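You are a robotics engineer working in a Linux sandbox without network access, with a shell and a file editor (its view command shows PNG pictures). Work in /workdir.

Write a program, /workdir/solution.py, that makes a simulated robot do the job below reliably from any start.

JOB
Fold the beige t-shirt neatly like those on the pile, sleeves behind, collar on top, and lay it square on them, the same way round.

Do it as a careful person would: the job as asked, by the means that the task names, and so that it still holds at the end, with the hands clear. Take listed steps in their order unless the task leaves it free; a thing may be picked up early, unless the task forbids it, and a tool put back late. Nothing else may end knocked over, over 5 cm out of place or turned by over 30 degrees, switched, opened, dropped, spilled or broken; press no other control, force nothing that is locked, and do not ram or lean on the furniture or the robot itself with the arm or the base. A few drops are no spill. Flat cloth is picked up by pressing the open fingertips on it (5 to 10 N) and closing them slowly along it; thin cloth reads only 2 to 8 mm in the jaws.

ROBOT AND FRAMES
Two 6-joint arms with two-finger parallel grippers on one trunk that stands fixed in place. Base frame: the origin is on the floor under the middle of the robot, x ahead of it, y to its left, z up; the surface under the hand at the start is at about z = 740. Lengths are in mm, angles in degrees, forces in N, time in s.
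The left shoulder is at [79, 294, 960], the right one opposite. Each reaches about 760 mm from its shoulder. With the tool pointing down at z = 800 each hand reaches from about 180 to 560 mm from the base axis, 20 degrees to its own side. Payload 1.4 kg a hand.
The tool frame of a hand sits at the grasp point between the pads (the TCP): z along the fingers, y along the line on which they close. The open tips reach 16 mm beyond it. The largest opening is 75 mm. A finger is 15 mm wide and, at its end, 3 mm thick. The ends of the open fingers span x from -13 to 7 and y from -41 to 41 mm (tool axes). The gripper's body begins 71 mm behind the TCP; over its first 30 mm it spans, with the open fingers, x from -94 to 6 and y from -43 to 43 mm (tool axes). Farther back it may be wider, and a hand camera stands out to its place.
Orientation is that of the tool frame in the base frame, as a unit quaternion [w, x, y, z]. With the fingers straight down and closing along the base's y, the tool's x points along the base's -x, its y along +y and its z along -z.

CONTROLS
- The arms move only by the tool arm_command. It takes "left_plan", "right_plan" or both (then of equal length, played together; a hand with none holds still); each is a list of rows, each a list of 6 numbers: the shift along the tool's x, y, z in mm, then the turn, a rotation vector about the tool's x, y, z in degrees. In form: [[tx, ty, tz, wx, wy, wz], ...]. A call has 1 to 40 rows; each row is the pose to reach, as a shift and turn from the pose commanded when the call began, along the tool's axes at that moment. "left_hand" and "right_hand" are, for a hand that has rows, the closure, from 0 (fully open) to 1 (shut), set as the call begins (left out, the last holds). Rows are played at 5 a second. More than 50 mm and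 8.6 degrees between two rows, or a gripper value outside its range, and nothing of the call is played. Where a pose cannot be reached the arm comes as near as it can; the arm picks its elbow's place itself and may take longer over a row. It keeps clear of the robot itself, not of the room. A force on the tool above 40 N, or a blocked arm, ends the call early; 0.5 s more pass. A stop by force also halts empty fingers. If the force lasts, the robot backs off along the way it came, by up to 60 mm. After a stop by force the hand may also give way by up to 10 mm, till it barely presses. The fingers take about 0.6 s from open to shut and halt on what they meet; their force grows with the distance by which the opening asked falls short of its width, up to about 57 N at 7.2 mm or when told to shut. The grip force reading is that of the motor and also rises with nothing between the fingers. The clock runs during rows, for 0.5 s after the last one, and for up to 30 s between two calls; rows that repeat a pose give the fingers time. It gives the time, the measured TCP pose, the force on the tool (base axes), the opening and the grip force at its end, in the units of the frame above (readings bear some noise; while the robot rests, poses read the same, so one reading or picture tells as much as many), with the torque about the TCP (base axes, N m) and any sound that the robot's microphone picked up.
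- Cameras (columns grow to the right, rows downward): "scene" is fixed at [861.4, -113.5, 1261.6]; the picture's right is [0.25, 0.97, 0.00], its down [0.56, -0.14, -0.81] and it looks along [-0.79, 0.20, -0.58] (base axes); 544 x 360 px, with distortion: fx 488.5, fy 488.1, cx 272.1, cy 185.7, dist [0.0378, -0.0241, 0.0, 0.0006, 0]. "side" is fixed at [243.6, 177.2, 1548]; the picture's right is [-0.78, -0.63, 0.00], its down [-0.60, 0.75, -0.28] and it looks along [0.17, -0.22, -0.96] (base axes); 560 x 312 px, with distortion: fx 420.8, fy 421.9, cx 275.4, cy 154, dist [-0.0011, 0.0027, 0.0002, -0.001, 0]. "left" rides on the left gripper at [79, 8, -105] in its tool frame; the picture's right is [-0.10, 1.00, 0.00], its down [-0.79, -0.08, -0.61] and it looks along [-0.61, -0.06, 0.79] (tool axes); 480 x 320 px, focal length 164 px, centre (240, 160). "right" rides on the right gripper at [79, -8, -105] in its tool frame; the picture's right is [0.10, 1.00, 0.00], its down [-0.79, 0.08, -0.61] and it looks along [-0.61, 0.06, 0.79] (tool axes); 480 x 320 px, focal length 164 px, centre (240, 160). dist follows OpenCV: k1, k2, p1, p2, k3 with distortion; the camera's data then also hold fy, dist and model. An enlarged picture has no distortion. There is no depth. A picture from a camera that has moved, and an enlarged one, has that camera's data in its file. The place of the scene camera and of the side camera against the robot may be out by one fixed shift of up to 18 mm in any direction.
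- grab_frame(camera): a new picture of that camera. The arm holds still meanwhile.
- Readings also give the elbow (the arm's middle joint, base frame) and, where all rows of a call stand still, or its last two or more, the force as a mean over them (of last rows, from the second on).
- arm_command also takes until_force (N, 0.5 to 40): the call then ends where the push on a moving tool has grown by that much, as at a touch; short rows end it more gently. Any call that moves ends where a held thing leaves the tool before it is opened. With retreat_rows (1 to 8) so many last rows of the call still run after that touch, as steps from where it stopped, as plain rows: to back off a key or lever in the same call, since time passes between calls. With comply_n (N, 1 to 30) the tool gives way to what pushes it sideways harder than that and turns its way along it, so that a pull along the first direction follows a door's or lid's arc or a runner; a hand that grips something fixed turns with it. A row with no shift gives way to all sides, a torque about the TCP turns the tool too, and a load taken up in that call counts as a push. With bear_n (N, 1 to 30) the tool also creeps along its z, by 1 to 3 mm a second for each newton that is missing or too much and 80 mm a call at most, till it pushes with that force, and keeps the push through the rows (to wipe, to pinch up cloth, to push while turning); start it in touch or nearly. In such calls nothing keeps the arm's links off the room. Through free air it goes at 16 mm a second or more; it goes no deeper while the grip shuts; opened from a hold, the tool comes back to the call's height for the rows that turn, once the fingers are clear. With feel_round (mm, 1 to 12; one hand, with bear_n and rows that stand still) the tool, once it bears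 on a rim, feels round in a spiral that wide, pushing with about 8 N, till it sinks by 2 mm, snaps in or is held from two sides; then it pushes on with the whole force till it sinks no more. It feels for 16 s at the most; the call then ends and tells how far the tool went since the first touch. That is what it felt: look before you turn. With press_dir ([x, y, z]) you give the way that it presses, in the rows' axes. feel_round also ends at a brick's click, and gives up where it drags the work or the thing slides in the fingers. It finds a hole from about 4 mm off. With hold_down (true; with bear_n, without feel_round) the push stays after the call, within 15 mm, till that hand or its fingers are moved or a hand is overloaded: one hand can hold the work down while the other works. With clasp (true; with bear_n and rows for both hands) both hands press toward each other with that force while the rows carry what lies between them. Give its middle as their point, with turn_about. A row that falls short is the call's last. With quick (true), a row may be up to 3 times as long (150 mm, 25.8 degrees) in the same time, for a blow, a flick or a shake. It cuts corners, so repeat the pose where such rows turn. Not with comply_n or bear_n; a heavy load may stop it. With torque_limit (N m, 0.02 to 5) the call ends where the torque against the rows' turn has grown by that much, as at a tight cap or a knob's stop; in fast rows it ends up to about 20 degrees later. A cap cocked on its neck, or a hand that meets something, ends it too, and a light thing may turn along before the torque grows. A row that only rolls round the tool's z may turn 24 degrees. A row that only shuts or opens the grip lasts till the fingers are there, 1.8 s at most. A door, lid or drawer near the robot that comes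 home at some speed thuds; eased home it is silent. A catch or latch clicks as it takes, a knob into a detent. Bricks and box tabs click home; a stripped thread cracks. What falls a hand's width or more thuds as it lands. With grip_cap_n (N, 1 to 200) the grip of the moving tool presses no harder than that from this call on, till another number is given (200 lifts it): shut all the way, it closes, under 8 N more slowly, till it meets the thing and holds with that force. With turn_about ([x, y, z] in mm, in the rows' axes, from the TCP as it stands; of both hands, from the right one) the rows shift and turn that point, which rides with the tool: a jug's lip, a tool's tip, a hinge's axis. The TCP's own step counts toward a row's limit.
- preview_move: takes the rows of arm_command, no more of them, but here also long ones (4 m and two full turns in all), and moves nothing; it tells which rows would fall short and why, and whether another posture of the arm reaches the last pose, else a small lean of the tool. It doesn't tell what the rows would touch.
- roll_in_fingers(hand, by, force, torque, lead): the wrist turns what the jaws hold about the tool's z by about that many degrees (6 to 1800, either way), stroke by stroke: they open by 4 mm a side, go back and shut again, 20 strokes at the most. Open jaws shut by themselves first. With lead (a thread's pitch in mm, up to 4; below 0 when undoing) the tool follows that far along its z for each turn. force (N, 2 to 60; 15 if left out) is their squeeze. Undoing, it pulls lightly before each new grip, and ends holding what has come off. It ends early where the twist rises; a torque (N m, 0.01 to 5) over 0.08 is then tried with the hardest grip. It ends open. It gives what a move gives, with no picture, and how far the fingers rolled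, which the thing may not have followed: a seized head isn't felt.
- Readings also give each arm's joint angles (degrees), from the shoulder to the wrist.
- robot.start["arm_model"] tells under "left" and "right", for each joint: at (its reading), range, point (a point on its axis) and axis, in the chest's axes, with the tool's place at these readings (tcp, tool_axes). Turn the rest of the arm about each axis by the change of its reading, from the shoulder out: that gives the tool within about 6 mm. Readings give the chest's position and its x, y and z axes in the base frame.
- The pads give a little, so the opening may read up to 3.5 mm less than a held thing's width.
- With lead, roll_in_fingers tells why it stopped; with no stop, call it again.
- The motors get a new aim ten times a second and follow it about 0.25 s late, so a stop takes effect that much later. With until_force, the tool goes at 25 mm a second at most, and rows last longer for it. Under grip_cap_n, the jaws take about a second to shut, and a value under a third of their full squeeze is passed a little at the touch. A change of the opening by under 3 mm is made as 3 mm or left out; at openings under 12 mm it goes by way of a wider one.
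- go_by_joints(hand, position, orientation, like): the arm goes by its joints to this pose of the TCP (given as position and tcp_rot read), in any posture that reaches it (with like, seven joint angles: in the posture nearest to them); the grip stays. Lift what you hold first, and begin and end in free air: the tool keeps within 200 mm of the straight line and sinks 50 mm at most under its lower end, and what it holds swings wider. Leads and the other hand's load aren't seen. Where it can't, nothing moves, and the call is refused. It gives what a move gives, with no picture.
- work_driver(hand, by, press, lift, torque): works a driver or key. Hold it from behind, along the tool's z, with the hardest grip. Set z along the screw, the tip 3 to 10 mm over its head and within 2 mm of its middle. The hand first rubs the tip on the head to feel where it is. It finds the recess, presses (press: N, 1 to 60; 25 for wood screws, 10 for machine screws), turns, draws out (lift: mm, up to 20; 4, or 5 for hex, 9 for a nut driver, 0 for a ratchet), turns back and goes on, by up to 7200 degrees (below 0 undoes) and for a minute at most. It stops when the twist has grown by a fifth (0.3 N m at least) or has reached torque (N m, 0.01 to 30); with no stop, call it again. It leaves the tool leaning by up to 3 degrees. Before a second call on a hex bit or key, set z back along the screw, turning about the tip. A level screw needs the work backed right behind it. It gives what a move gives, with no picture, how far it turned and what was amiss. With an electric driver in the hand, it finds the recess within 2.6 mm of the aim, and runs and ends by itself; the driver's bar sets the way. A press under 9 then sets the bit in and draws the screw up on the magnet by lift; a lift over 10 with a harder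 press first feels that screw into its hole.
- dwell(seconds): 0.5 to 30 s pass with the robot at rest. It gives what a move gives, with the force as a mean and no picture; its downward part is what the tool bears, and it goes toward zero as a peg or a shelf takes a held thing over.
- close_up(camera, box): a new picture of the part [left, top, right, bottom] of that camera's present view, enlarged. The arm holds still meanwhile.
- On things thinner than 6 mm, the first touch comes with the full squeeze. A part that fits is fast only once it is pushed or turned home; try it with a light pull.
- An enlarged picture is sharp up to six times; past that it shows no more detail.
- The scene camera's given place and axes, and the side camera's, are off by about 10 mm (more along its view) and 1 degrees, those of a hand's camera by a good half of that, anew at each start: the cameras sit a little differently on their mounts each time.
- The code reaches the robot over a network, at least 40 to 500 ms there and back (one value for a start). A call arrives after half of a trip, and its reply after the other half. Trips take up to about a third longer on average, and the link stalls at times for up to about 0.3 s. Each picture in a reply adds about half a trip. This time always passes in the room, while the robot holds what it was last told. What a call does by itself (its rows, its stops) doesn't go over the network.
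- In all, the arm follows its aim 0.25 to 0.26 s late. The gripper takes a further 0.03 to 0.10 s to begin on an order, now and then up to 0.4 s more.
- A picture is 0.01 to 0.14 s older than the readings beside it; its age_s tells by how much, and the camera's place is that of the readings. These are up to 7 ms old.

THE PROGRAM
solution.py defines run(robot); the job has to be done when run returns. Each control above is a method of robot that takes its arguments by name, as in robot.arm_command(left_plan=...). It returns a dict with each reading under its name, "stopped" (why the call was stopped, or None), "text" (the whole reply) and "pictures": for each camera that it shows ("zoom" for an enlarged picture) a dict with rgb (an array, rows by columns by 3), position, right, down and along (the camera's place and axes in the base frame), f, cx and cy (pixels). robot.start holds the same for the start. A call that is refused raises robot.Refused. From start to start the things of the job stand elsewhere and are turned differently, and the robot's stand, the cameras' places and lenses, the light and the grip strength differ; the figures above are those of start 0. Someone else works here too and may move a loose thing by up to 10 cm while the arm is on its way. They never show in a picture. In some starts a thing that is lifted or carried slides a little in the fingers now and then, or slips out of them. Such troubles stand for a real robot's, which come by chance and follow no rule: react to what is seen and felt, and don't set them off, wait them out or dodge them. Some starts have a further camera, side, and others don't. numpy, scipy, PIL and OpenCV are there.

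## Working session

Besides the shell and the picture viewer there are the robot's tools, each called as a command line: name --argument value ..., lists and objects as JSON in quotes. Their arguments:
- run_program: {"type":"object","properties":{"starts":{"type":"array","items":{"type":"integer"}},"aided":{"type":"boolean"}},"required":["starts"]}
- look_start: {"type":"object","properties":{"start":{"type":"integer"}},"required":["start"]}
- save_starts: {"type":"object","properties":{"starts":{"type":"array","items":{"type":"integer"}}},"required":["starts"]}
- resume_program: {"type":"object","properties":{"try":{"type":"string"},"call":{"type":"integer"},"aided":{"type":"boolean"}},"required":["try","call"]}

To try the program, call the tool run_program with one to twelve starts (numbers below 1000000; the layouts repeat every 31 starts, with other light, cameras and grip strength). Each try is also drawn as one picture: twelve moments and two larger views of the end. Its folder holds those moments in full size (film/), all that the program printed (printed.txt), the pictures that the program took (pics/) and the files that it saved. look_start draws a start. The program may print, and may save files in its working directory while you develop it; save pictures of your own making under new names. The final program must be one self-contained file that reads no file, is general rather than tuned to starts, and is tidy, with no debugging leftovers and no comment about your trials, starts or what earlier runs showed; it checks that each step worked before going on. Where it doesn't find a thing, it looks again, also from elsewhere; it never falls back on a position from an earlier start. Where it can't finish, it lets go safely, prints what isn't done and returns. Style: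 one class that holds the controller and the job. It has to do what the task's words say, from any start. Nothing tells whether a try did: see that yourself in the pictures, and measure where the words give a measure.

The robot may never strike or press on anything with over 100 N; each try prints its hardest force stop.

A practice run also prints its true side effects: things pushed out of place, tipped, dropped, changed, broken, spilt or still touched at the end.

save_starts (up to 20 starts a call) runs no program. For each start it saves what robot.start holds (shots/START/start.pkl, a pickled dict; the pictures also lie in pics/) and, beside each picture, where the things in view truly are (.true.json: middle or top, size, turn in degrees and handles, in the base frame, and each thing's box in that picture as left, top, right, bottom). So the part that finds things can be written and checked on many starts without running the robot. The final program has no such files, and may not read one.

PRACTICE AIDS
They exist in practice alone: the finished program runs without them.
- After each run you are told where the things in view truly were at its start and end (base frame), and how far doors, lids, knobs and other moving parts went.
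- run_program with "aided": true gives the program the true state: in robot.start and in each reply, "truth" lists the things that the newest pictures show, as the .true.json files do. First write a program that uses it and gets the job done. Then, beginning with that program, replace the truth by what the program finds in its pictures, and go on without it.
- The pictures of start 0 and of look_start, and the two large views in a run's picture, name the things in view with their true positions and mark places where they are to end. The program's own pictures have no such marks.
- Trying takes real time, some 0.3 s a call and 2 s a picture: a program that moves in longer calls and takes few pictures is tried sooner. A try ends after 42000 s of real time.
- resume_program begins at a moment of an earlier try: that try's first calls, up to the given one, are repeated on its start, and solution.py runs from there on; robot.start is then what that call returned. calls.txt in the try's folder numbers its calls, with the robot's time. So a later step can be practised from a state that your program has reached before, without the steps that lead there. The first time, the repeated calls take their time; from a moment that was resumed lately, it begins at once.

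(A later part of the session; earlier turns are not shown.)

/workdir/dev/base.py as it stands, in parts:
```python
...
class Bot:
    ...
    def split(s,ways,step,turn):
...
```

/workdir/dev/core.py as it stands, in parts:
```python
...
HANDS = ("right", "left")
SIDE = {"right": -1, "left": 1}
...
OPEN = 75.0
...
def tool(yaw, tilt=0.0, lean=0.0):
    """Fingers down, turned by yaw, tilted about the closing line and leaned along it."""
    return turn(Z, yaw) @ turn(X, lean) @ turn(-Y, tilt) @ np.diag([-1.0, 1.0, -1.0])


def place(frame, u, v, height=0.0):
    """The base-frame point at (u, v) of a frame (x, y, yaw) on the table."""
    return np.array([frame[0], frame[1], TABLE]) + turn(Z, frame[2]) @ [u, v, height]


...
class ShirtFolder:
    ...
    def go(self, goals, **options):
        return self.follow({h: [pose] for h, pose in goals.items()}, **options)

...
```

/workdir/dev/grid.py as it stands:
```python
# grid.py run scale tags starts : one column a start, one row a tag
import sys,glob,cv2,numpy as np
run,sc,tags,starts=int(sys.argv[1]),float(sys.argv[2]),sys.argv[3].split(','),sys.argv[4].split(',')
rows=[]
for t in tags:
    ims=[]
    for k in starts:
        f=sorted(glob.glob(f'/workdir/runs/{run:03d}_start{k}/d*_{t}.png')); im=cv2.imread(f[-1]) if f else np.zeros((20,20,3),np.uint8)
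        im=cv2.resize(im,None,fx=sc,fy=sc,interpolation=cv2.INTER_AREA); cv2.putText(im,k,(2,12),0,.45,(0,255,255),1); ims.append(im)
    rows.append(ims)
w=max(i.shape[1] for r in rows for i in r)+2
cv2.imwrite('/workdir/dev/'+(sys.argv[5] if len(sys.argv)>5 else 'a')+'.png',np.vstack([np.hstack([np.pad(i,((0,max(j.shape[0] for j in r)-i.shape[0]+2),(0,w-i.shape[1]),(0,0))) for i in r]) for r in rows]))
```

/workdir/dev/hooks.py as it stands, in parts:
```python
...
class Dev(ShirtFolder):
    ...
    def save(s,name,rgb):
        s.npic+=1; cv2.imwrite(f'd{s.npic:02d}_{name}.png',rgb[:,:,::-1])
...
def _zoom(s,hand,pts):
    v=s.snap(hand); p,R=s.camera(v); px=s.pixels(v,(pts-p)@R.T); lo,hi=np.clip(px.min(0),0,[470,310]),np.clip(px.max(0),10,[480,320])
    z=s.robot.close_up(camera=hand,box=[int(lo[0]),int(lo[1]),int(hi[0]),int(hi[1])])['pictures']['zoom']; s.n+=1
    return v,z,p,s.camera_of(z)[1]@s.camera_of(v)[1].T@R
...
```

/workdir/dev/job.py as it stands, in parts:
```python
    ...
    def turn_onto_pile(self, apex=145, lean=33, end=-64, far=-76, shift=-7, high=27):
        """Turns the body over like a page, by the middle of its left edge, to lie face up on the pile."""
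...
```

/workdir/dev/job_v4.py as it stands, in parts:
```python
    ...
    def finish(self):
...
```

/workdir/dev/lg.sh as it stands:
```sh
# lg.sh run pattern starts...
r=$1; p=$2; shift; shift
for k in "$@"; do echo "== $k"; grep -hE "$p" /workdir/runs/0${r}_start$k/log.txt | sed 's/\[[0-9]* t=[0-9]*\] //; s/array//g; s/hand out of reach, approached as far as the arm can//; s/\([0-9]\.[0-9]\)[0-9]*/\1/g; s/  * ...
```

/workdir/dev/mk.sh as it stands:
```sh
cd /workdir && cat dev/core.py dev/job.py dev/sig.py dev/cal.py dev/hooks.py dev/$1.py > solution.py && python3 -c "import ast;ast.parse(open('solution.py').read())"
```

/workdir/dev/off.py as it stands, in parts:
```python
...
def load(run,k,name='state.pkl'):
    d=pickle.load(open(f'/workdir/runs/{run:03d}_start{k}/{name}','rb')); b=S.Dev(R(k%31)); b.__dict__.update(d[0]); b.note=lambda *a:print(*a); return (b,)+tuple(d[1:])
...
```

run_program --starts '[13,15,17,30,4,7,18,20,21,24,26,29]' --aided true

```text
start 13: the program ran to its end; ended at 315 s after 152 calls; force stops 0; side effects: none; picture: runs/026_start13/film.png
truly, at the start (base frame, mm): beige t-shirt middle [459.0, -53.0, 742.0], its own corners (two of the hem, then the upper outer ends) [[279.0, -274.0, 742.0], [191.0, 47.0, 742.0], [503.0, 221.0, 743.0], [636.0, -266.0, 743.0]], the middle of its top edge [654.0, 1.0, 742.0], 100% lying open; water pan middle [194.0, 352.0, 772.0], turned -75.0 degrees; side handle middle [409.0, 364.0, 762.0], turned -75.0 degrees; lid knob middle [307.0, 393.0, 757.0], turned -75.0 degrees; handle rest middle [402.0, 388.0, 750.0], turned -75.0 degrees; side handle middle [396.0, 412.0, 762.0], turned -75.0 degrees; folded beige t-shirt middle [498.0, -443.0, 771.0], turned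 -66.0 degrees; folded beige t-shirt middle [498.0, -433.0, 750.0], turned -69.0 degrees
truly, at the end (base frame, mm): beige t-shirt middle [478.0, -440.0, 793.0], its own corners (two of the hem, then the upper outer ends) [[545.0, -381.0, 786.0], [539.0, -444.0, 795.0], [469.0, -410.0, 787.0], [539.0, -466.0, 783.0]], the middle of its top edge [587.0, -393.0, 783.0], 31% lying open; lid knob middle [307.0, 393.0, 757.0], turned -75.0 degrees; water pan middle [194.0, 352.0, 772.0], turned -75.0 degrees; side handle middle [396.0, 412.0, 762.0], turned -75.0 degrees; smoker lid middle [314.0, 540.0, 775.0], turned -75.0 degrees; side handle middle [409.0, 364.0, 762.0], turned -75.0 degrees; handle rest middle [402.0, 388.0, 750.0], turned -75.0 degrees; folded beige t-shirt middle [498.0, -443.0, 771.0], turned -66.0 degrees; folded beige t-shirt middle [498.0, -433.0, 750.0], turned -69.0 degrees; fire bowl middle [238.0, 753.0, 790.0], turned -75.0 degrees; leaflet middle [606.0, 605.0, 873.0], turned -75.0 degrees
Done: the shirt lies folded on the pile.

start 15: the program ran to its end; ended at 250 s after 152 calls; force stops 0; side effects: none; picture: runs/026_start15/film.png
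truly, at the start (base frame, mm): beige t-shirt middle [459.0, 18.0, 742.0], its own corners (two of the hem, then the upper outer ends) [[279.0, -204.0, 742.0], [191.0, 118.0, 742.0], [503.0, 292.0, 743.0], [636.0, -195.0, 743.0]], the middle of its top edge [654.0, 72.0, 742.0], 100% lying open; folded beige t-shirt middle [519.0, -383.0, 771.0], turned -62.0 degrees; folded beige t-shirt middle [521.0, -376.0, 750.0], turned -65.0 degrees; water pan middle [194.0, 423.0, 772.0], turned -75.0 degrees; side handle middle [409.0, 435.0, 762.0], turned -75.0 degrees; lid knob middle [307.0, 464.0, 757.0], turned -75.0 degrees; handle rest middle [402.0, 459.0, 750.0], turned -75.0 degrees; side handle middle [396.0, 483.0, 762.0], turned -75.0 degrees
truly, at the end (base frame, mm): beige t-shirt middle [510.0, -392.0, 793.0], its own corners (two of the hem, then the upper outer ends) [[569.0, -324.0, 784.0], [588.0, -435.0, 795.0], [513.0, -353.0, 792.0], [554.0, -409.0, 783.0]], the middle of its top edge [619.0, -350.0, 783.0], 31% lying open; lid knob middle [307.0, 464.0, 757.0], turned -75.0 degrees; water pan middle [194.0, 423.0, 772.0], turned -75.0 degrees; side handle middle [409.0, 435.0, 762.0], turned -75.0 degrees; handle rest middle [402.0, 459.0, 750.0], turned -75.0 degrees; fire door middle [112.0, 558.0, 784.0], turned -75.0 degrees; smoker lid middle [314.0, 611.0, 775.0], turned -75.0 degrees; folded beige t-shirt middle [519.0, -383.0, 771.0], turned -62.0 degrees; folded beige t-shirt middle [521.0, -376.0, 750.0], turned -65.0 degrees; parts stand middle [88.0, 642.0, 763.0], turned -75.0 degrees
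Done: the shirt lies folded on the pile.

start 17: the program ran to its end; ended at 248 s after 152 calls; force stops 0; side effects: none; picture: runs/026_start17/film.png
truly, at the start (base frame, mm): beige t-shirt middle [459.0, 89.0, 742.0], its own corners (two of the hem, then the upper outer ends) [[279.0, -133.0, 742.0], [191.0, 188.0, 742.0], [503.0, 363.0, 743.0], [636.0, -124.0, 743.0]], the middle of its top edge [654.0, 142.0, 742.0], 100% lying open; folded beige t-shirt middle [489.0, -321.0, 771.0], turned -64.0 degrees; folded beige t-shirt middle [489.0, -312.0, 750.0], turned -67.0 degrees; side handle middle [409.0, 505.0, 762.0], turned -75.0 degrees; water pan middle [194.0, 493.0, 772.0], turned -75.0 degrees; lid knob middle [307.0, 535.0, 757.0], turned -75.0 degrees; handle rest middle [402.0, 530.0, 750.0], turned -75.0 degrees; side handle middle [396.0, 554.0, 762.0], turned -75.0 degrees
truly, at the end (base frame, mm): beige t-shirt middle [476.0, -326.0, 794.0], its own corners (two of the hem, then the upper outer ends) [[536.0, -257.0, 784.0], [555.0, -360.0, 796.0], [479.0, -311.0, 788.0], [522.0, -346.0, 783.0]], the middle of its top edge [586.0, -278.0, 783.0], 30% lying open; water pan middle [194.0, 493.0, 772.0], turned -75.0 degrees; lid knob middle [307.0, 535.0, 757.0], turned -75.0 degrees; side handle middle [409.0, 505.0, 762.0], turned -75.0 degrees; side handle middle [396.0, 554.0, 762.0], turned -75.0 degrees; handle rest middle [402.0, 530.0, 750.0], turned -75.0 degrees; fire door middle [112.0, 629.0, 784.0], turned -75.0 degrees; folded beige t-shirt middle [489.0, -321.0, 771.0], turned -64.0 degrees; folded beige t-shirt middle [489.0, -312.0, 750.0], turned -67.0 degrees; smoker lid middle [314.0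, 682.0, 775.0], turned -75.0 degrees; parts stand middle [88.0, 713.0, 763.0], turned -75.0 degrees
Done: the shirt lies folded on the pile.

start 30: the program ran to its end; ended at 249 s after 151 calls; force stops 0; side effects: none; picture: runs/026_start30/film.png
truly, at the start (base frame, mm): beige t-shirt middle [459.0, -53.0, 742.0], its own corners (two of the hem, then the upper outer ends) [[279.0, -274.0, 742.0], [191.0, 47.0, 742.0], [503.0, 221.0, 743.0], [636.0, -266.0, 743.0]], the middle of its top edge [654.0, 1.0, 742.0], 100% lying open; folded beige t-shirt middle [502.0, -456.0, 771.0], turned -61.0 degrees; folded beige t-shirt middle [504.0, -449.0, 750.0], turned -63.0 degrees; water pan middle [194.0, 352.0, 772.0], turned -75.0 degrees; side handle middle [409.0, 364.0, 762.0], turned -75.0 degrees; lid knob middle [307.0, 393.0, 757.0], turned -75.0 degrees; handle rest middle [402.0, 388.0, 750.0], turned -75.0 degrees; side handle middle [396.0, 412.0, 762.0], turned -75.0 degrees
truly, at the end (base frame, mm): beige t-shirt middle [494.0, -471.0, 794.0], its own corners (two of the hem, then the upper outer ends) [[548.0, -400.0, 786.0], [576.0, -495.0, 795.0], [499.0, -430.0, 791.0], [543.0, -484.0, 783.0]], the middle of its top edge [597.0, -422.0, 783.0], 28% lying open; lid knob middle [307.0, 393.0, 757.0], turned -75.0 degrees; water pan middle [194.0, 352.0, 772.0], turned -75.0 degrees; smoker lid middle [314.0, 540.0, 775.0], turned -75.0 degrees; side handle middle [396.0, 412.0, 762.0], turned -75.0 degrees; fire door middle [112.0, 488.0, 784.0], turned -75.0 degrees; side handle middle [409.0, 364.0, 762.0], turned -75.0 degrees; handle rest middle [402.0, 388.0, 750.0], turned -75.0 degrees; folded beige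 t-shirt middle [502.0, -456.0, 771.0], turned -61.0 degrees; parts stand middle [88.0, 572.0, 763.0], turned -75.0 degrees; folded beige t-shirt middle [504.0, -449.0, 750.0], turned -63.0 degrees; fire bowl middle [238.0, 753.0, 790.0], turned -75.0 degrees; leaflet middle [606.0, 605.0, 873.0], turned -75.0 degrees
Not done: the shirt's front does not lie flat on top.

start 4: the program ran to its end; ended at 256 s after 149 calls; force stops 0; side effects: none; picture: runs/026_start4/film.png
truly, at the start (base frame, mm): beige t-shirt middle [459.0, -53.0, 742.0], its own corners (two of the hem, then the upper outer ends) [[279.0, -274.0, 742.0], [191.0, 47.0, 742.0], [503.0, 221.0, 743.0], [636.0, -266.0, 743.0]], the middle of its top edge [654.0, 1.0, 742.0], 100% lying open; side handle middle [409.0, 364.0, 762.0], turned -75.0 degrees; water pan middle [194.0, 352.0, 772.0], turned -75.0 degrees; lid knob middle [307.0, 393.0, 757.0], turned -75.0 degrees; handle rest middle [402.0, 388.0, 750.0], turned -75.0 degrees; side handle middle [396.0, 412.0, 762.0], turned -75.0 degrees
truly, at the end (base frame, mm): beige t-shirt middle [500.0, -498.0, 795.0], its own corners (two of the hem, then the upper outer ends) [[596.0, -473.0, 784.0], [557.0, -532.0, 797.0], [524.0, -449.0, 791.0], [538.0, -549.0, 782.0]], the middle of its top edge [596.0, -505.0, 783.0], 27% lying open; lid knob middle [307.0, 393.0, 757.0], turned -75.0 degrees; water pan middle [194.0, 352.0, 772.0], turned -75.0 degrees; smoker lid middle [314.0, 540.0, 775.0], turned -75.0 degrees; side handle middle [396.0, 412.0, 762.0], turned -75.0 degrees; side handle middle [409.0, 364.0, 762.0], turned -75.0 degrees; fire door middle [112.0, 488.0, 784.0], turned -75.0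 degrees; handle rest middle [402.0, 388.0, 750.0], turned -75.0 degrees; parts stand middle [88.0, 572.0, 763.0], turned -75.0 degrees; folded beige t-shirt middle [515.0, -498.0, 771.0], turned -94.0 degrees; folded beige t-shirt middle [518.0, -493.0, 750.0], turned -96.0 degrees; fire bowl middle [238.0, 753.0, 790.0], turned -75.0 degrees; leaflet middle [606.0, 605.0, 873.0], turned -75.0 degrees
Done: the shirt lies folded on the pile.

start 7: the program ran to its end; ended at 287 s after 152 calls; force stops 0; side effects: none; picture: runs/026_start7/film.png
truly, at the start (base frame, mm): beige t-shirt middle [459.0, -53.0, 742.0], its own corners (two of the hem, then the upper outer ends) [[279.0, -274.0, 742.0], [191.0, 47.0, 742.0], [503.0, 221.0, 743.0], [636.0, -266.0, 743.0]], the middle of its top edge [654.0, 1.0, 742.0], 100% lying open; folded beige t-shirt middle [482.0, -474.0, 771.0], turned -79.0 degrees; folded beige t-shirt middle [482.0, -466.0, 750.0], turned -81.0 degrees; water pan middle [194.0, 352.0, 772.0], turned -75.0 degrees; lid knob middle [307.0, 393.0, 757.0], turned -75.0 degrees; side handle middle [409.0, 364.0, 762.0], turned -75.0 degrees; handle rest middle [402.0, 388.0, 750.0], turned -75.0 degrees; side handle middle [396.0, 412.0, 762.0], turned -75.0 degrees
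truly, at the end (base frame, mm): beige t-shirt middle [463.0, -475.0, 793.0], its own corners (two of the hem, then the upper outer ends) [[538.0, -415.0, 787.0], [521.0, -533.0, 799.0], [471.0, -422.0, 798.0], [503.0, -498.0, 782.0]], the middle of its top edge [585.0, -461.0, 783.0], 30% lying open; lid knob middle [307.0, 393.0, 757.0], turned -75.0 degrees; water pan middle [194.0, 352.0, 772.0], turned -75.0 degrees; side handle middle [396.0, 412.0, 762.0], turned -75.0 degrees; fire door middle [112.0, 488.0, 784.0], turned -75.0 degrees; side handle middle [409.0, 364.0, 762.0], turned -75.0 degrees; handle rest middle [402.0, 388.0, 750.0], turned -75.0 degrees; folded beige t-shirt middle [482.0, -474.0, 771.0], turned -79.0 degrees; folded beige t-shirt middle [482.0, -466.0, 750.0], turned -81.0 degrees; parts stand middle [88.0, 572.0, 763.0], turned -75.0 degrees; leaflet middle [606.0, 605.0, 873.0], turned -75.0 degrees
Done: the shirt lies folded on the pile.

start 18: the program ran to its end; ended at 241 s after 152 calls; force stops 0; side effects: none; picture: runs/026_start18/film.png
truly, at the start (base frame, mm): beige t-shirt middle [459.0, -53.0, 742.0], its own corners (two of the hem, then the upper outer ends) [[279.0, -274.0, 742.0], [191.0, 47.0, 742.0], [503.0, 221.0, 743.0], [636.0, -266.0, 743.0]], the middle of its top edge [654.0, 1.0, 742.0], 100% lying open; side handle middle [409.0, 364.0, 762.0], turned -75.0 degrees; folded beige t-shirt middle [487.0, -465.0, 771.0], turned -85.0 degrees; water pan middle [194.0, 352.0, 772.0], turned -75.0 degrees; folded beige t-shirt middle [488.0, -458.0, 750.0], turned -87.0 degrees; lid knob middle [307.0, 393.0, 757.0], turned -75.0 degrees; handle rest middle [402.0, 388.0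, 750.0], turned -75.0 degrees; side handle middle [396.0, 412.0, 762.0], turned -75.0 degrees
truly, at the end (base frame, mm): beige t-shirt middle [473.0, -470.0, 794.0], its own corners (two of the hem, then the upper outer ends) [[557.0, -410.0, 796.0], [531.0, -519.0, 799.0], [484.0, -441.0, 787.0], [507.0, -504.0, 790.0]], the middle of its top edge [581.0, -457.0, 783.0], 29% lying open; lid knob middle [307.0, 393.0, 757.0], turned -75.0 degrees; water pan middle [194.0, 352.0, 772.0], turned -75.0 degrees; smoker lid middle [314.0, 540.0, 775.0], turned -75.0 degrees; side handle middle [396.0, 412.0, 762.0], turned -75.0 degrees; fire door middle [112.0, 488.0, 784.0], turned -75.0 degrees; side handle middle [409.0, 364.0, 762.0], turned -75.0 degrees; handle rest middle [402.0, 388.0, 750.0], turned -75.0 degrees; folded beige t-shirt middle [487.0, -465.0, 771.0], turned -85.0 degrees; folded beige t-shirt middle [488.0, -458.0, 750.0], turned -87.0 degrees; parts stand middle [88.0, 572.0, 763.0], turned -75.0 degrees; leaflet middle [606.0, 605.0, 873.0], turned -75.0 degrees
Done: the shirt lies folded on the pile.

start 20: the program ran to its end; ended at 253 s after 152 calls; force stops 0; side effects: none; picture: runs/026_start20/film.png
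truly, at the start (base frame, mm): beige t-shirt middle [459.0, 89.0, 742.0], its own corners (two of the hem, then the upper outer ends) [[279.0, -133.0, 742.0], [191.0, 188.0, 742.0], [503.0, 363.0, 743.0], [636.0, -124.0, 743.0]], the middle of its top edge [654.0, 142.0, 742.0], 100% lying open; side handle middle [409.0, 505.0, 762.0], turned -75.0 degrees; water pan middle [194.0, 493.0, 772.0], turned -75.0 degrees; lid knob middle [307.0, 535.0, 757.0], turned -75.0 degrees; handle rest middle [402.0, 530.0, 750.0], turned -75.0 degrees; side handle middle [396.0, 554.0, 762.0], turned -75.0 degrees; folded beige t-shirt middle [496.0, -330.0, 771.0], turned -82.0 degrees; folded beige t-shirt middle [497.0, -322.0, 750.0], turned -85.0 degrees
truly, at the end (base frame, mm): beige t-shirt middle [481.0, -342.0, 795.0], its own corners (two of the hem, then the upper outer ends) [[554.0, -289.0, 787.0], [530.0, -409.0, 797.0], [504.0, -312.0, 787.0], [519.0, -365.0, 790.0]], the middle of its top edge [600.0, -339.0, 783.0], 29% lying open; water pan middle [194.0, 493.0, 772.0], turned -75.0 degrees; lid knob middle [307.0, 535.0, 757.0], turned -75.0 degrees; side handle middle [409.0, 505.0, 762.0], turned -75.0 degrees; handle rest middle [402.0, 530.0, 750.0], turned -75.0 degrees; folded beige t-shirt middle [496.0, -330.0, 771.0], turned -82.0 degrees; folded beige t-shirt middle [497.0, -322.0, 750.0], turned -85.0 degrees; fire door middle [112.0, 629.0, 784.0], turned -75.0 degrees; parts stand middle [88.0, 713.0, 763.0], turned -75.0 degrees
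Not done: the shirt's front does not lie flat on top.

start 21: the program ran to its end; ended at 268 s after 165 calls; force stops 0; side effects: none; picture: runs/026_start21/film.png
truly, at the start (base frame, mm): beige t-shirt middle [459.0, 18.0, 742.0], its own corners (two of the hem, then the upper outer ends) [[279.0, -204.0, 742.0], [191.0, 118.0, 742.0], [503.0, 292.0, 743.0], [636.0, -195.0, 743.0]], the middle of its top edge [654.0, 72.0, 742.0], 100% lying open; side handle middle [409.0, 435.0, 762.0], turned -75.0 degrees; lid knob middle [307.0, 464.0, 757.0], turned -75.0 degrees; handle rest middle [402.0, 459.0, 750.0], turned -75.0 degrees; water pan middle [194.0, 423.0, 772.0], turned -75.0 degrees; side handle middle [396.0, 483.0, 762.0], turned -75.0 degrees; folded beige t-shirt middle [481.0, -375.0, 771.0], turned -87.0 degrees; folded beige t-shirt middle [483.0, -369.0, 750.0], turned -90.0 degrees
truly, at the end (base frame, mm): beige t-shirt middle [463.0, -371.0, 792.0], its own corners (two of the hem, then the upper outer ends) [[546.0, -329.0, 785.0], [525.0, -419.0, 791.0], [478.0, -317.0, 791.0], [503.0, -416.0, 782.0]], the middle of its top edge [588.0, -361.0, 783.0], 30% lying open; lid knob middle [307.0, 464.0, 757.0], turned -75.0 degrees; water pan middle [194.0, 423.0, 772.0], turned -75.0 degrees; side handle middle [409.0, 435.0, 762.0], turned -75.0 degrees; side handle middle [396.0, 483.0, 762.0], turned -75.0 degrees; handle rest middle [402.0, 459.0, 750.0], turned -75.0 degrees; fire door middle [112.0, 558.0, 784.0], turned -75.0 degrees; smoker lid middle [314.0, 611.0, 775.0], turned -75.0 degrees; folded beige t-shirt middle [481.0, -375.0, 771.0], turned -87.0 degrees; folded beige t-shirt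 middle [483.0, -369.0, 750.0], turned -90.0 degrees; parts stand middle [88.0, 642.0, 763.0], turned -75.0 degrees; fire bowl middle [238.0, 823.0, 790.0], turned -75.0 degrees
Done: the shirt lies folded on the pile.

start 24: the program ran to its end; ended at 242 s after 150 calls; force stops 0; side effects: none; picture: runs/026_start24/film.png
truly, at the start (base frame, mm): beige t-shirt middle [494.0, 53.0, 742.0], its own corners (two of the hem, then the upper outer ends) [[315.0, -168.0, 742.0], [227.0, 153.0, 742.0], [538.0, 327.0, 743.0], [671.0, -160.0, 743.0]], the middle of its top edge [690.0, 107.0, 742.0], 100% lying open; side handle middle [444.0, 470.0, 762.0], turned -75.0 degrees; water pan middle [230.0, 458.0, 772.0], turned -75.0 degrees; lid knob middle [343.0, 499.0, 757.0], turned -75.0 degrees; folded beige t-shirt middle [509.0, -355.0, 771.0], turned -81.0 degrees; folded beige t-shirt middle [510.0, -347.0, 750.0], turned -84.0 degrees; handle rest middle [438.0, 494.0, 750.0], turned -75.0 degrees; side handle middle [431.0, 518.0, 762.0], turned -75.0 degrees
truly, at the end (base frame, mm): beige t-shirt middle [493.0, -360.0, 793.0], its own corners (two of the hem, then the upper outer ends) [[579.0, -304.0, 784.0], [573.0, -411.0, 794.0], [507.0, -306.0, 792.0], [534.0, -392.0, 783.0]], the middle of its top edge [614.0, -352.0, 783.0], 30% lying open; water pan middle [230.0, 458.0, 772.0], turned -75.0 degrees; handle rest middle [438.0, 494.0, 750.0], turned -75.0 degrees; folded beige t-shirt middle [509.0, -354.0, 771.0], turned -81.0 degrees; folded beige t-shirt middle [510.0, -347.0, 750.0], turned -84.0 degrees
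Done: the shirt lies folded on the pile.

start 26: the program ran to its end; ended at 287 s after 152 calls; force stops 0; side effects: none; picture: runs/026_start26/film.png
truly, at the start (base frame, mm): beige t-shirt middle [459.0, 18.0, 742.0], its own corners (two of the hem, then the upper outer ends) [[279.0, -204.0, 742.0], [191.0, 118.0, 742.0], [503.0, 292.0, 743.0], [636.0, -195.0, 743.0]], the middle of its top edge [654.0, 72.0, 742.0], 100% lying open; side handle middle [409.0, 435.0, 762.0], turned -75.0 degrees; water pan middle [194.0, 423.0, 772.0], turned -75.0 degrees; folded beige t-shirt middle [473.0, -386.0, 771.0], turned -79.0 degrees; lid knob middle [307.0, 464.0, 757.0], turned -75.0 degrees; folded beige t-shirt middle [474.0, -378.0, 750.0], turned -82.0 degrees; handle rest middle [402.0, 459.0, 750.0], turned -75.0 degrees; side handle middle [396.0, 483.0, 762.0], turned -75.0 degrees
truly, at the end (base frame, mm): beige t-shirt middle [460.0, -391.0, 793.0], its own corners (two of the hem, then the upper outer ends) [[535.0, -346.0, 786.0], [527.0, -425.0, 801.0], [453.0, -365.0, 789.0], [507.0, -424.0, 783.0]], the middle of its top edge [572.0, -371.0, 783.0], 30% lying open; lid knob middle [307.0, 464.0, 757.0], turned -75.0 degrees; water pan middle [194.0, 423.0, 772.0], turned -75.0 degrees; side handle middle [409.0, 435.0, 762.0], turned -75.0 degrees; side handle middle [396.0, 483.0, 762.0], turned -75.0 degrees; handle rest middle [402.0, 459.0, 750.0], turned -75.0 degrees; fire door middle [112.0, 558.0, 784.0], turned -75.0 degrees; smoker lid middle [314.0, 611.0, 775.0], turned -75.0 degrees; folded beige t-shirt middle [473.0, -386.0, 771.0], turned -79.0 degrees; folded beige t-shirt middle [474.0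, -378.0, 750.0], turned -82.0 degrees; parts stand middle [88.0, 642.0, 763.0], turned -75.0 degrees
Not done: the shirt juts out over the pile.

start 29: the program ran to its end; ended at 263 s after 150 calls; force stops 0; side effects: none; picture: runs/026_start29/film.png
truly, at the start (base frame, mm): beige t-shirt middle [494.0, 53.0, 742.0], its own corners (two of the hem, then the upper outer ends) [[315.0, -168.0, 742.0], [227.0, 153.0, 742.0], [538.0, 327.0, 743.0], [671.0, -160.0, 743.0]], the middle of its top edge [690.0, 107.0, 742.0], 100% lying open; water pan middle [230.0, 458.0, 772.0], turned -75.0 degrees; side handle middle [444.0, 470.0, 762.0], turned -75.0 degrees; lid knob middle [343.0, 499.0, 757.0], turned -75.0 degrees; handle rest middle [438.0, 494.0, 750.0], turned -75.0 degrees; side handle middle [431.0, 518.0, 762.0], turned -75.0 degrees; folded beige t-shirt middle [502.0, -347.0, 771.0], turned -72.0 degrees; folded beige t-shirt middle [502.0, -338.0, 750.0], turned -74.0 degrees
truly, at the end (base frame, mm): beige t-shirt middle [486.0, -357.0, 794.0], its own corners (two of the hem, then the upper outer ends) [[561.0, -278.0, 784.0], [565.0, -416.0, 795.0], [504.0, -318.0, 787.0], [538.0, -380.0, 783.0]], the middle of its top edge [597.0, -319.0, 783.0], 31% lying open; water pan middle [230.0, 458.0, 772.0], turned -75.0 degrees; side handle middle [431.0, 518.0, 762.0], turned -75.0 degrees; folded beige t-shirt middle [502.0, -347.0, 771.0], turned -72.0 degrees; smoker lid middle [349.0, 646.0, 775.0], turned -75.0 degrees; folded beige t-shirt middle [502.0, -338.0, 750.0], turned -74.0 degrees; parts stand middle [123.0, 678.0, 763.0], turned -75.0 degrees
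Done: the shirt lies folded on the pile.
```

```bash
cd /workdir; python3 dev/wid.py 26; sh dev/lg.sh 26 "VARIANT|VERDICT|Error|RESULT|\.\. " 13 15 17 30 4 7 18 20 21 24 26 29 | sed "s/VARIANT [0-9]*//; s/[{}':,]//g" | tr '\n' ' ' | sed 's/==/\n/g'; python3 dev/grid.py 26 0.8 final 13,15,17,30,4,7 a;  python3 dev/grid.py 26 0.8 final 18,20,21,24,26,29 b; python3 -c "
import cv2,numpy as np;cv2.imwrite('dev/a.png',np.vstack([cv2.imread('dev/a.png'),cv2.imread('dev/b.png')]))"
```

```text
26   4 fold  66 swung  -70 edge 304 244  -1.3 put 305 -70 lean 32 | u -114 104  left  95 right  -99 (med  -91 in  -81) W 194 L 218 fill 0.88 neck  81  -1 top 42
26   7 fold  56 swung  -87 edge 314 246  -3.7 put 305 -67 lean 32 | u -123 107  left 103 right  -92 (med  -82 in  -81) W 194 L 230 fill 0.90 neck 104  -7 top 35
26  13 fold  74 swung  -68 edge 319 267  -5.7 put 309 -65 lean 33 | u -122 106  left 107 right  -99 (med  -85 in  -82) W 206 L 229 fill 0.87 neck 102   9 top 35
26  15 fold  64 swung  -86 edge 322 254  -8.1 put 306 -69 lean 33 | u -113 112  left 100 right -108 (med -100 in  -95) W 208 L 225 fill 0.89 neck 104 -18 top 39
26  17 fold  70 swung  -74 edge 319 260  -7.9 put 300 -66 lean 33 | u -114 109  left 100 right -107 (med  -94 in  -92) W 207 L 222 fill 0.85 neck 106  -4 top 40
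26  18 fold  70 swung  -76 edge 305 248  -0.0 put 302 -69 lean 33 | u -115 107  left  95 right -107 (med  -97 in  -92) W 202 L 222 fill 0.88 neck  94   0 top 44
26  20 fold  63 swung  -92 edge 318 244  -4.6 put 304 -69 lean 32 | u -113 108  left  91 right -108 (med -101 in  -86) W 198 L 221 fill 0.85 neck 102 -23 top 45
26  21 fold  68 swung  -76 edge 301 259  -3.7 put 302 -66 lean 33 | u -122 108  left 101 right  -97 (med  -81 in  -77) W 198 L 230 fill 0.86 neck 108   8 top 33
26  24 fold  64 swung  -90 edge 317 247  -4.1 put 301 -69 lean 33 | u -121 106  left  92 right  -96 (med  -94 in  -92) W 188 L 226 fill 0.90 neck 104 -14 top 35
26  26 fold  69 swung  -68 edge 312 251  -2.6 put 302 -64 lean 34 | u -115 113  left  95 right -115 (med -101 in  -88) W 210 L 228 fill 0.83 neck 100  -4 top 42
26  29 fold  62 swung  -96 edge 313 245  -2.3 put 302 -68 lean 33 | u -122 102  left  97 right -101 (med  -97 in  -88) W 198 L 224 fill 0.88 neck  99  -3 top 38
26  30 fold  65 swung  -82 edge 313 240  -2.2 put 308 -72 lean 26 | u -117 110  left 104 right -113 (med -107 in  -89) W 218 L 227 fill 0.84 neck 100 -16 top 43

 13   fold 66  high 27 end -63  .. None ["left  row 5 (row 5 the arm would meet the robots body; short by 6.0 mm and 2.0 degrees)"] RESULT [ 8.5 9.5 -1.5 12.5] 12 18 92.0 VERDICT [] 
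 15   fold 58  high 27 end -68 RESULT [ 0.5 18.5 2.5 3.5] 16 -6 96.0 VERDICT [] 
 17   fold 66  high 35 end -63 RESULT [ 0.5 20.5 0.5 4.5] 12 6 70.0 VERDICT [] 
 30   fold 58  high 35 end -68 RESULT [ 0.5 22.5 1.5 5.5] 16 -14 66.0 VERDICT ["the shirts front does not lie flat on top"] 
 4   fold 66  high 27 end -68 RESULT [ 2.5 6.5 -6.5 -1.5] 10 -2 94.0 VERDICT [] 
 7   fold 58  high 27 end -63 RESULT [10.5 1.5 -0.5 5.5] 12 -2 96.0 VERDICT [] 
 18   fold 66  high 35 end -68 RESULT [ 5.5 17.5 -5.5 -0.5] 14 4 94.0 VERDICT [] 
 20   fold 58  high 35 end -63  .. None ["left  row 6 (row 6 the arm would meet the robots body; short by 30.0 mm and 0.0 degrees)"] RESULT [ 1.5 17.5 -2.5 -3.5] 16 -14 59.0 VERDICT ["the shirts front does not lie flat on top"] 
 21   fold 66  high 27 end -63  .. None ["left  row 6 (row 6 the arm would meet the robots body; short by 29.0 mm and 0.0 degrees)"] RESULT [8.5 8.5 0.5 6.5] 16 4 93.0 VERDICT [] 
 24   fold 58  high 27 end -68 RESULT [ 8.5 7.5 -2.5 -2.5] 10 -6 94.0 VERDICT [] 
 26   fold 66  high 35 end -63  .. None ["left  row 5 (row 5 the arm would meet the robots body; short by 12.0 mm and 3.0 degrees)"] RESULT [ 3.5 25.5 2.5 0.5] 18 4 91.0 VERDICT [the shirt juts out over the pile] 
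 29   fold 58  high 35 end -68 RESULT [ 9.5 11.5 -5.5 -0.5] 10 -2 95.0 VERDICT [] 
```

View /workdir/dev/a.png

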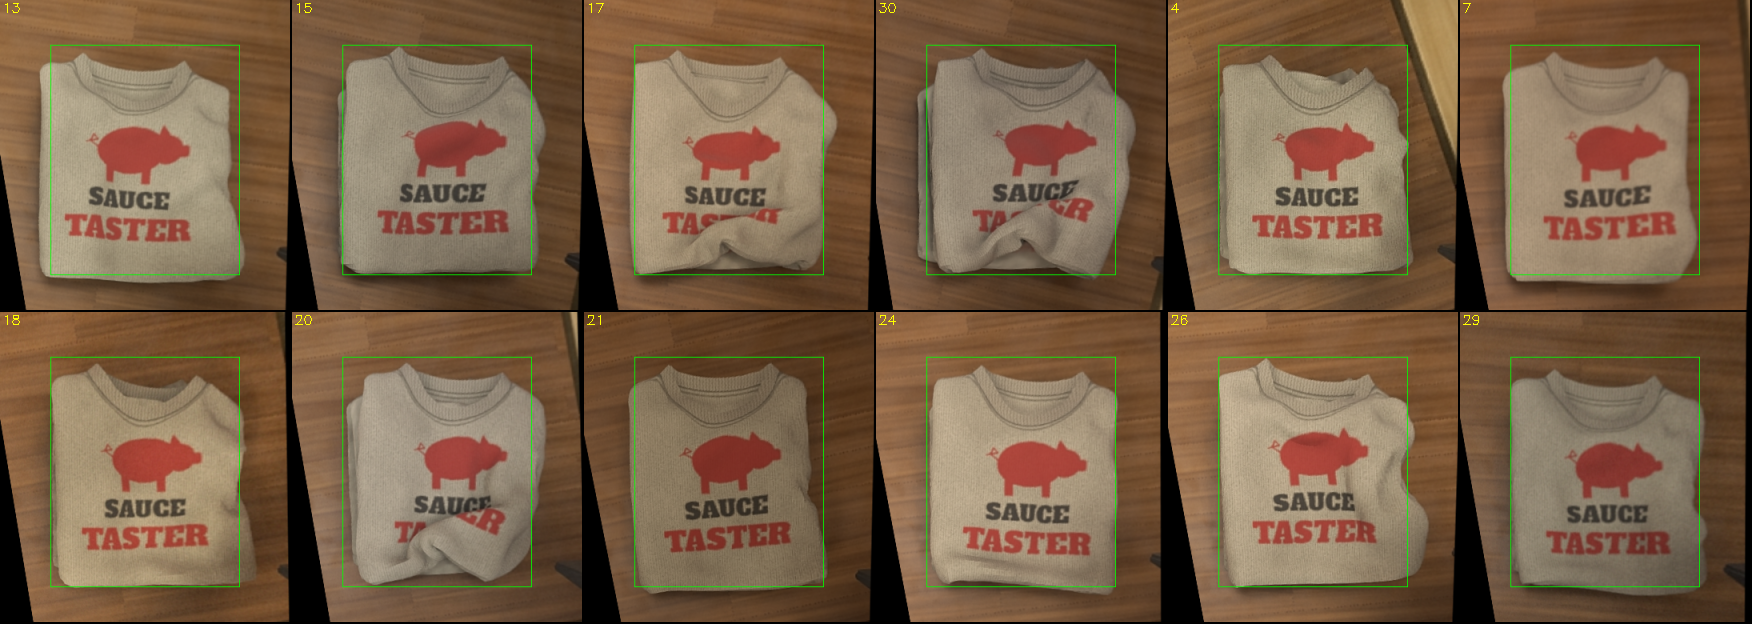

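```bash
cd /workdir && for k in 20 17 30; do grep -h "MARK" runs/026_start$k/log.txt | tr '\n' ' '; echo; done; head -3 runs/026_start20/calls.txt; tail -42 runs/026_start20/calls.txt | cut -c1-70 | paste - - ; python3 dev/grid.py 26 0.9 top_drawn 13,15,17,30,4,7,18,20,21,24,26,29 a
```

```text
[63 t=96] MARK start [89 t=137] MARK half [115 t=190] MARK left [124 t=205] MARK drawn [134 t=228] MARK turned [142 t=250] MARK end 
[63 t=95] MARK start [89 t=140] MARK half [115 t=187] MARK left [124 t=202] MARK drawn [134 t=223] MARK turned [142 t=244] MARK end 
[63 t=95] MARK start [89 t=138] MARK half [115 t=186] MARK left [124 t=202] MARK drawn [134 t=224] MARK turned [142 t=245] MARK end 
1 1.2 s arm_command
2 1.3 s grab_frame
3 1.4 s grab_frame
111 169.8 s grab_frame	112 173.2 s arm_command
113 176.6 s arm_command	114 176.7 s grab_frame
115 179.8 s arm_command	116 179.8 s grab_frame
117 183.5 s arm_command	118 183.6 s grab_frame
119 186.6 s arm_command	120 186.7 s grab_frame
121 189.7 s arm_command	122 189.8 s grab_frame
123 192.7 s arm_command	124 192.8 s grab_frame
125 193.8 s arm_command	126 195.4 s arm_command
127 196.8 s arm_command	128 201.6 s arm_command
129 202.6 s arm_command	130 203.8 s arm_command
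131 205.2 s arm_command	132 208.8 s arm_command
133 208.8 s grab_frame	134 212.5 s arm_command
135 214.5 s arm_command	136 216.3 s arm_command
137 222.2 s arm_command	138 223.2 s arm_command
139 224.6 s arm_command	140 226.0 s arm_command
141 227.6 s arm_command	142 236.2 s arm_command
143 242.8 s arm_command	144 245.3 s arm_command
145 245.4 s grab_frame	146 246.5 s arm_command
147 246.6 s grab_frame	148 246.7 s close_up
149 249.5 s arm_command	150 251.1 s arm_command
151 251.9 s arm_command	152 253.2 s arm_command
```

View /workdir/dev/a.png

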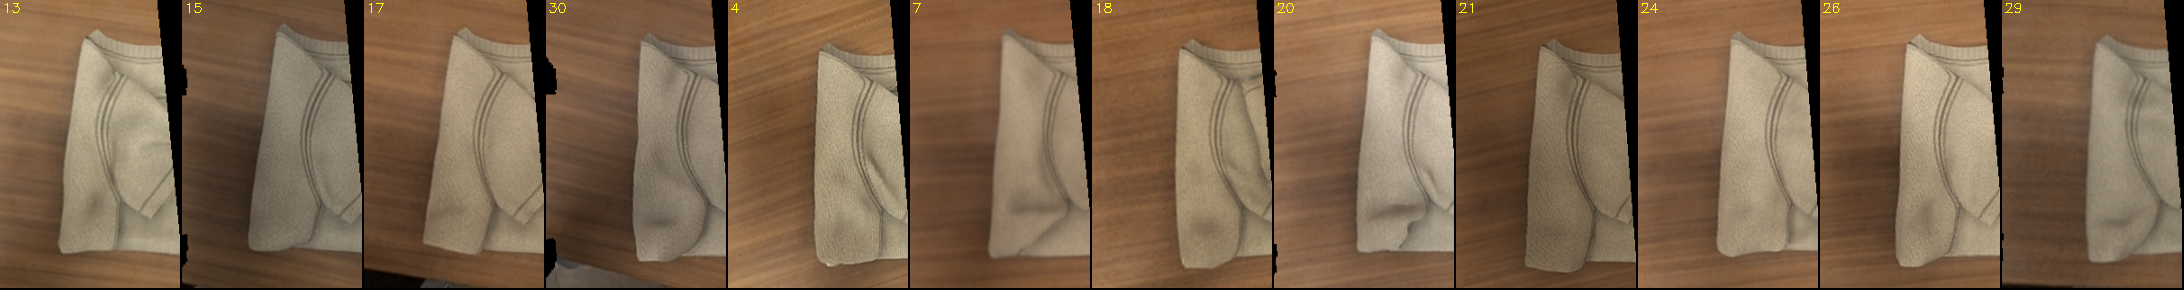

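```bash
cd /workdir && cat > dev/res.py <<'E'
# res.py run start mark : prints the call number and writes dev/st.py with the controller's state
import sys,pickle,base64,re,zlib
run,k,tag=int(sys.argv[1]),sys.argv[2],sys.argv[3]; d=f'/workdir/runs/{run:03d}_start{k}/'
m=pickle.load(open(d+'state.pkl','rb'))[0][tag]; n=m['n']
calls=[l.split() for l in open(d+'calls.txt')]; real=[c for c in calls if c[-1]!='preview_move']; print('call',real[n-1])
open('/workdir/dev/st.py','w').write(f'''import base64,zlib
def restore(robot):
    b=Dev.__new__(Dev); b.__dict__.update(pickle.loads(zlib.decompress(base64.b64decode({base64.b64encode(zlib.compress(pickle.dumps(m)))!r})))); b.robot=robot; b.reading=robot.start
    b.base={{h:np.array([79.,SIDE[h]*294.,960.]) for h in HANDS}}; return b
''')
E
python3 dev/res.py 26 20 drawn; grep -c preview runs/026_start20/calls.txt; python3 - <<'E'
import pickle,numpy as np
s=pickle.load(open('/workdir/shots/20/start.pkl','rb')); print(s['chest position'],[s['arm_model'][h]['point'][0] for h in('left','right')])
E
cat > dev/film.py <<'E'
def filmed(b):
    P=b.pile; b.go({'left':(place(P,60,250,130),tool(P[2]-42,25))},opening=OPEN); shots=[]
    box=np.array([place(P,u,v,h) for u in(185,440) for v in(-120,200) for h in(0,150)])
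    def shot(): shots.append(cv2.resize(_zoom(b,'left',box)[1]['rgb'],(400,280),interpolation=cv2.INTER_AREA))
    def carry(ways,step=25.):
        w=ways['right']
        for a,c in((0,4),(4,6),(6,7),(7,8),(8,9),(9,len(w))): ok=Dev.carry(b,{'right':w[a:c]},step); shot()
        return ok
    b.carry=carry
    def done():
        shot(); shots.append(shots[0]*0); b.save('film',np.vstack([np.hstack(shots[:4]),np.hstack(shots[4:8])]))
    return done
E
cat > dev/r1.py <<'E'
def run(robot):
    b=restore(robot); done=filmed(b)
    b.turn_onto_pile(high=35,end=-63); done(); b.finish()
E
cat dev/st.py dev/film.py dev/r1.py > dev/e24.py; sh dev/mk.sh e24
```

```text
call ['131', '205.2', 's', 'arm_command']
7
[-0.0, -0.1, 960.2] [[60.0, 300.0, -40.9], [60.0, -300.0, -40.9]]
```

resume_program --try "026_start20" --call 131 --aided true

```text
start 20: the program crashed; ended at 268 s after 49 calls; force stops 0; side effects: none; picture: runs/027_start20/film.png
truly, at the start (base frame, mm): beige t-shirt middle [459.0, 89.0, 742.0], its own corners (two of the hem, then the upper outer ends) [[279.0, -133.0, 742.0], [191.0, 188.0, 742.0], [503.0, 363.0, 743.0], [636.0, -124.0, 743.0]], the middle of its top edge [654.0, 142.0, 742.0], 100% lying open; side handle middle [409.0, 505.0, 762.0], turned -75.0 degrees; water pan middle [194.0, 493.0, 772.0], turned -75.0 degrees; lid knob middle [307.0, 535.0, 757.0], turned -75.0 degrees; handle rest middle [402.0, 530.0, 750.0], turned -75.0 degrees; side handle middle [396.0, 554.0, 762.0], turned -75.0 degrees; folded beige t-shirt middle [496.0, -330.0, 771.0], turned -82.0 degrees; folded beige t-shirt middle [497.0, -322.0, 750.0], turned -85.0 degrees
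truly, at the end (base frame, mm): beige t-shirt middle [466.0, -182.0, 761.0], its own corners (two of the hem, then the upper outer ends) [[552.0, -268.0, 807.0], [509.0, -99.0, 757.0], [487.0, -223.0, 782.0], [518.0, -364.0, 792.0]], the middle of its top edge [594.0, -137.0, 742.0], 40% lying open; folded beige t-shirt middle [496.0, -330.0, 771.0], turned -82.0 degrees; folded beige t-shirt middle [497.0, -322.0, 750.0], turned -85.0 degrees
Traceback (most recent call last):
  File "solution.py", line 1002, in run
    b.turn_onto_pile(high=35,end=-63); done(); b.finish()
    ~~~~~~~~~~~~~~~~^^^^^^^^^^^^^^^^^
  File "solution.py", line 850, in turn_onto_pile
    raise RuntimeError("the shirt could not be turned onto the pile")
RuntimeError: the shirt could not be turned onto the pile
```

```bash
cd /workdir; d=$(ls -dt runs/*/ | head -1); echo $d; ls $d; cut -c1-200 $d/log.txt; cp $d/d*_film.png dev/a.png
```

```text
runs/027_start20/
calls.txt
d01_top_drawn.png
d02_top_drawn.png
d03_top_drawn.png
film
film.png
log.txt
pics
printed.txt
solution.py
[126 t=212]    .. None ['right hand out of reach, approached as far as the arm can: row 15 (row 15: the arm would meet the other arm; short by 12.0 mm and 4.0 degrees)']
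[127 t=212] PILEAT [[496.0, -330.0]]
[127 t=212] left edge 318.4 244.0 near far 202.0 438.0 yaw -4.245249584868194
[128 t=216]    .. None ['right hand out of reach, approached as far as the arm can: row 14 (row 14: the arm would meet the other arm; short by 8.0 mm and 0.0 degrees)']
[129 t=216]    .. None ['right hand out of reach, approached as far as the arm can: row 1 (row 1: the arm would meet the other arm; short by 15.0 mm and 0.0 degrees)']
[129 t=216] pressed {'right': (array([-3.5,  7. , 85.5]), [0.5, 0.5, 1.1])}
[130 t=218] shut {'right': (array([-4.6,  5.7, 82.3]), 0.0)}
[131 t=219]    .. None ['right hand out of reach, approached as far as the arm can: row 1 (row 1: the arm would meet the other arm; short by 37.0 mm and 1.0 degrees)']
[132 t=220]    .. None ['right hand out of reach, approached as far as the arm can: row 1 (row 1: the arm would meet the other arm; short by 25.0 mm and 1.0 degrees)']
[133 t=220]    .. None ['right hand out of reach, approached as far as the arm can: row 1 (row 1: the arm would meet the other arm; short by 15.0 mm and 0.0 degrees)']
[133 t=220] pressed {'right': (array([-4.8, 10.6, 81.7]), [-0.2, 0.6, 2.0])}
[134 t=222] shut {'right': (array([-4.7, 10.6, 81.6]), 0.0)}
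[135 t=223]    .. None ['right hand out of reach, approached as far as the arm can: row 1 (row 1: the arm would meet the other arm; short by 39.0 mm and 1.0 degrees)']
[137 t=225]    .. None ['right hand out of reach, approached as far as the arm can: row 1 (row 1: the arm would meet the other arm; short by 8.0 mm and 0.0 degrees)']
[137 t=225] pressed {'right': (array([ 0.9, -1.5, 31.5]), [-0.4, 0.3, 1.0])}
[138 t=226] shut {'right': (array([-0.1, -2.3, 28.2]), 0.0)}
[139 t=227]    .. None ['right hand out of reach, approached as far as the arm can: row 1 (row 1: the arm would meet the other arm; short by 24.0 mm and 1.0 degrees)']
[142 t=231]    .. None ['right hand out of reach, approached as far as the arm can: row 8 (row 8: the arm would meet the other arm; short by 6.0 mm and 8.0 degrees)']
[143 t=231] left edge 324.45 246.0 near far 214.5 429.0 yaw -4.345969323624679
[144 t=234]    .. None ['right hand out of reach, approached as far as the arm can: row 9 (row 9: the arm would meet the other arm; short by 22.0 mm and 0.0 degrees)']
[145 t=235]    .. None ['right hand out of reach, approached as far as the arm can: row 1 (row 1: the arm would meet the other arm; short by 15.0 mm and 0.0 degrees)']
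[145 t=235] pressed {'right': (array([-3.9,  4.9, 98.4]), [0.2, 0.6, 2.0])}
[146 t=236] shut {'right': (array([-3.3,  3.6, 97.9]), 0.0)}
[147 t=237]    .. None ['right hand out of reach, approached as far as the arm can: row 1 (row 1: the arm would meet the other arm; short by 30.0 mm and 1.0 degrees)']
[148 t=238]    .. None ['right hand out of reach, approached as far as the arm can: row 1 (row 1: the arm would meet the other arm; short by 32.0 mm and 1.0 degrees)']
[149 t=239]    .. None ['right hand out of reach, approached as far as the arm can: row 1 (row 1: the arm would meet the other arm; short by 14.0 mm and 0.0 degrees)']
[149 t=239] pressed {'right': (array([-3. ,  8.7, 97.3]), [-0.1, 0.1, 1.1])}
[150 t=241] shut {'right': (array([-3.5,  8. , 96.1]), 0.0)}
[151 t=241]    .. None ['right hand out of reach, approached as far as the arm can: row 1 (row 1: the arm would meet the other arm; short by 33.0 mm and 0.0 degrees)']
[152 t=243]    .. None ['right hand out of reach, approached as far as the arm can: row 1 (row 1: the arm would meet the other arm; short by 34.0 mm and 1.0 degrees)']
[153 t=244]    .. None ['right hand out of reach, approached as far as the arm can: row 2 (row 2: the arm would meet the other arm; short by 11.0 mm and 0.0 degrees)']
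[153 t=244] pressed {'right': (array([-2.8, 11.1, 81.9]), [1.1, 1.3, 1.6])}
[154 t=245] shut {'right': (array([-3.5, 10.8, 80.3]), 0.0)}
[155 t=246]    .. None ['right hand out of reach, approached as far as the arm can: row 1 (row 1: the arm would meet the other arm; short by 37.0 mm and 1.0 degrees)']
[158 t=250]    .. None ['right hand out of reach, approached as far as the arm can: row 9 (row 9: the arm would meet the other arm; short by 4.0 mm and 5.0 degrees)']
[159 t=250] left edge 314.1 247.0 near far 198.0 433.0 yaw -4.397056272765394
[160 t=253]    .. None ['right hand out of reach, approached as far as the arm can: row 11 (row 11: the arm would meet the other arm; short by 5.0 mm and 0.0 degrees)']
[161 t=254]    .. None ['right hand out of reach, approached as far as the arm can: row 1 (row 1: the arm would meet the other arm; short by 15.0 mm and 0.0 degrees)']
[161 t=254] pressed {'right': (array([-0.7,  8.1, 84.5]), [-0.3, 0.6, 1.5])}
[162 t=256] shut {'right': (array([-1.6,  7.4, 81.2]), 0.0)}
[163 t=257]    .. None ['right hand out of reach, approached as far as the arm can: row 1 (row 1: the arm would meet the other arm; short by 39.0 mm and 1.0 degrees)']
[164 t=258]    .. None ['right hand out of reach, approached as far as the arm can: row 1 (row 1: the arm would meet the other arm; short by 25.0 mm and 1.0 degrees)']
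[165 t=259]    .. None ['right hand out of reach, approached as far as the arm can: row 1 (row 1: the arm would meet the other arm; short by 14.0 mm and 0.0 degrees)']
[165 t=259] pressed {'right': (array([-1.8, 12.2, 80.9]), [-0.8, 0.0, 1.3])}
[166 t=260] shut {'right': (array([-1.8, 12. , 80.7]), 0.0)}
[167 t=261]    .. None ['right hand out of reach, approached as far as the arm can: row 1 (row 1: the arm would meet the other arm; short by 8.0 mm and 0.0 degrees)']
[168 t=262]    .. None ['right hand out of reach, approached as far as the arm can: row 1 (row 1: the arm would meet the other arm; short by 25.0 mm and 1.0 degrees)']
[169 t=263]    .. None ['right hand out of reach, approached as far as the arm can: row 1 (row 1: the arm would meet the other arm; short by 12.0 mm and 0.0 degrees)']
[169 t=263] pressed {'right': (array([-1.8,  6.8, 51. ]), [-0.3, -0.1, 1.3])}
[170 t=264] shut {'right': (array([-1.8,  6.8, 51. ]), 0.0)}
[171 t=265]    .. None ['right hand out of reach, approached as far as the arm can: row 1 (row 1: the arm would meet the other arm; short by 21.0 mm and 1.0 degrees)']cp: cannot stat 'runs/027_start20//d*_film.png': No such file or directory
```

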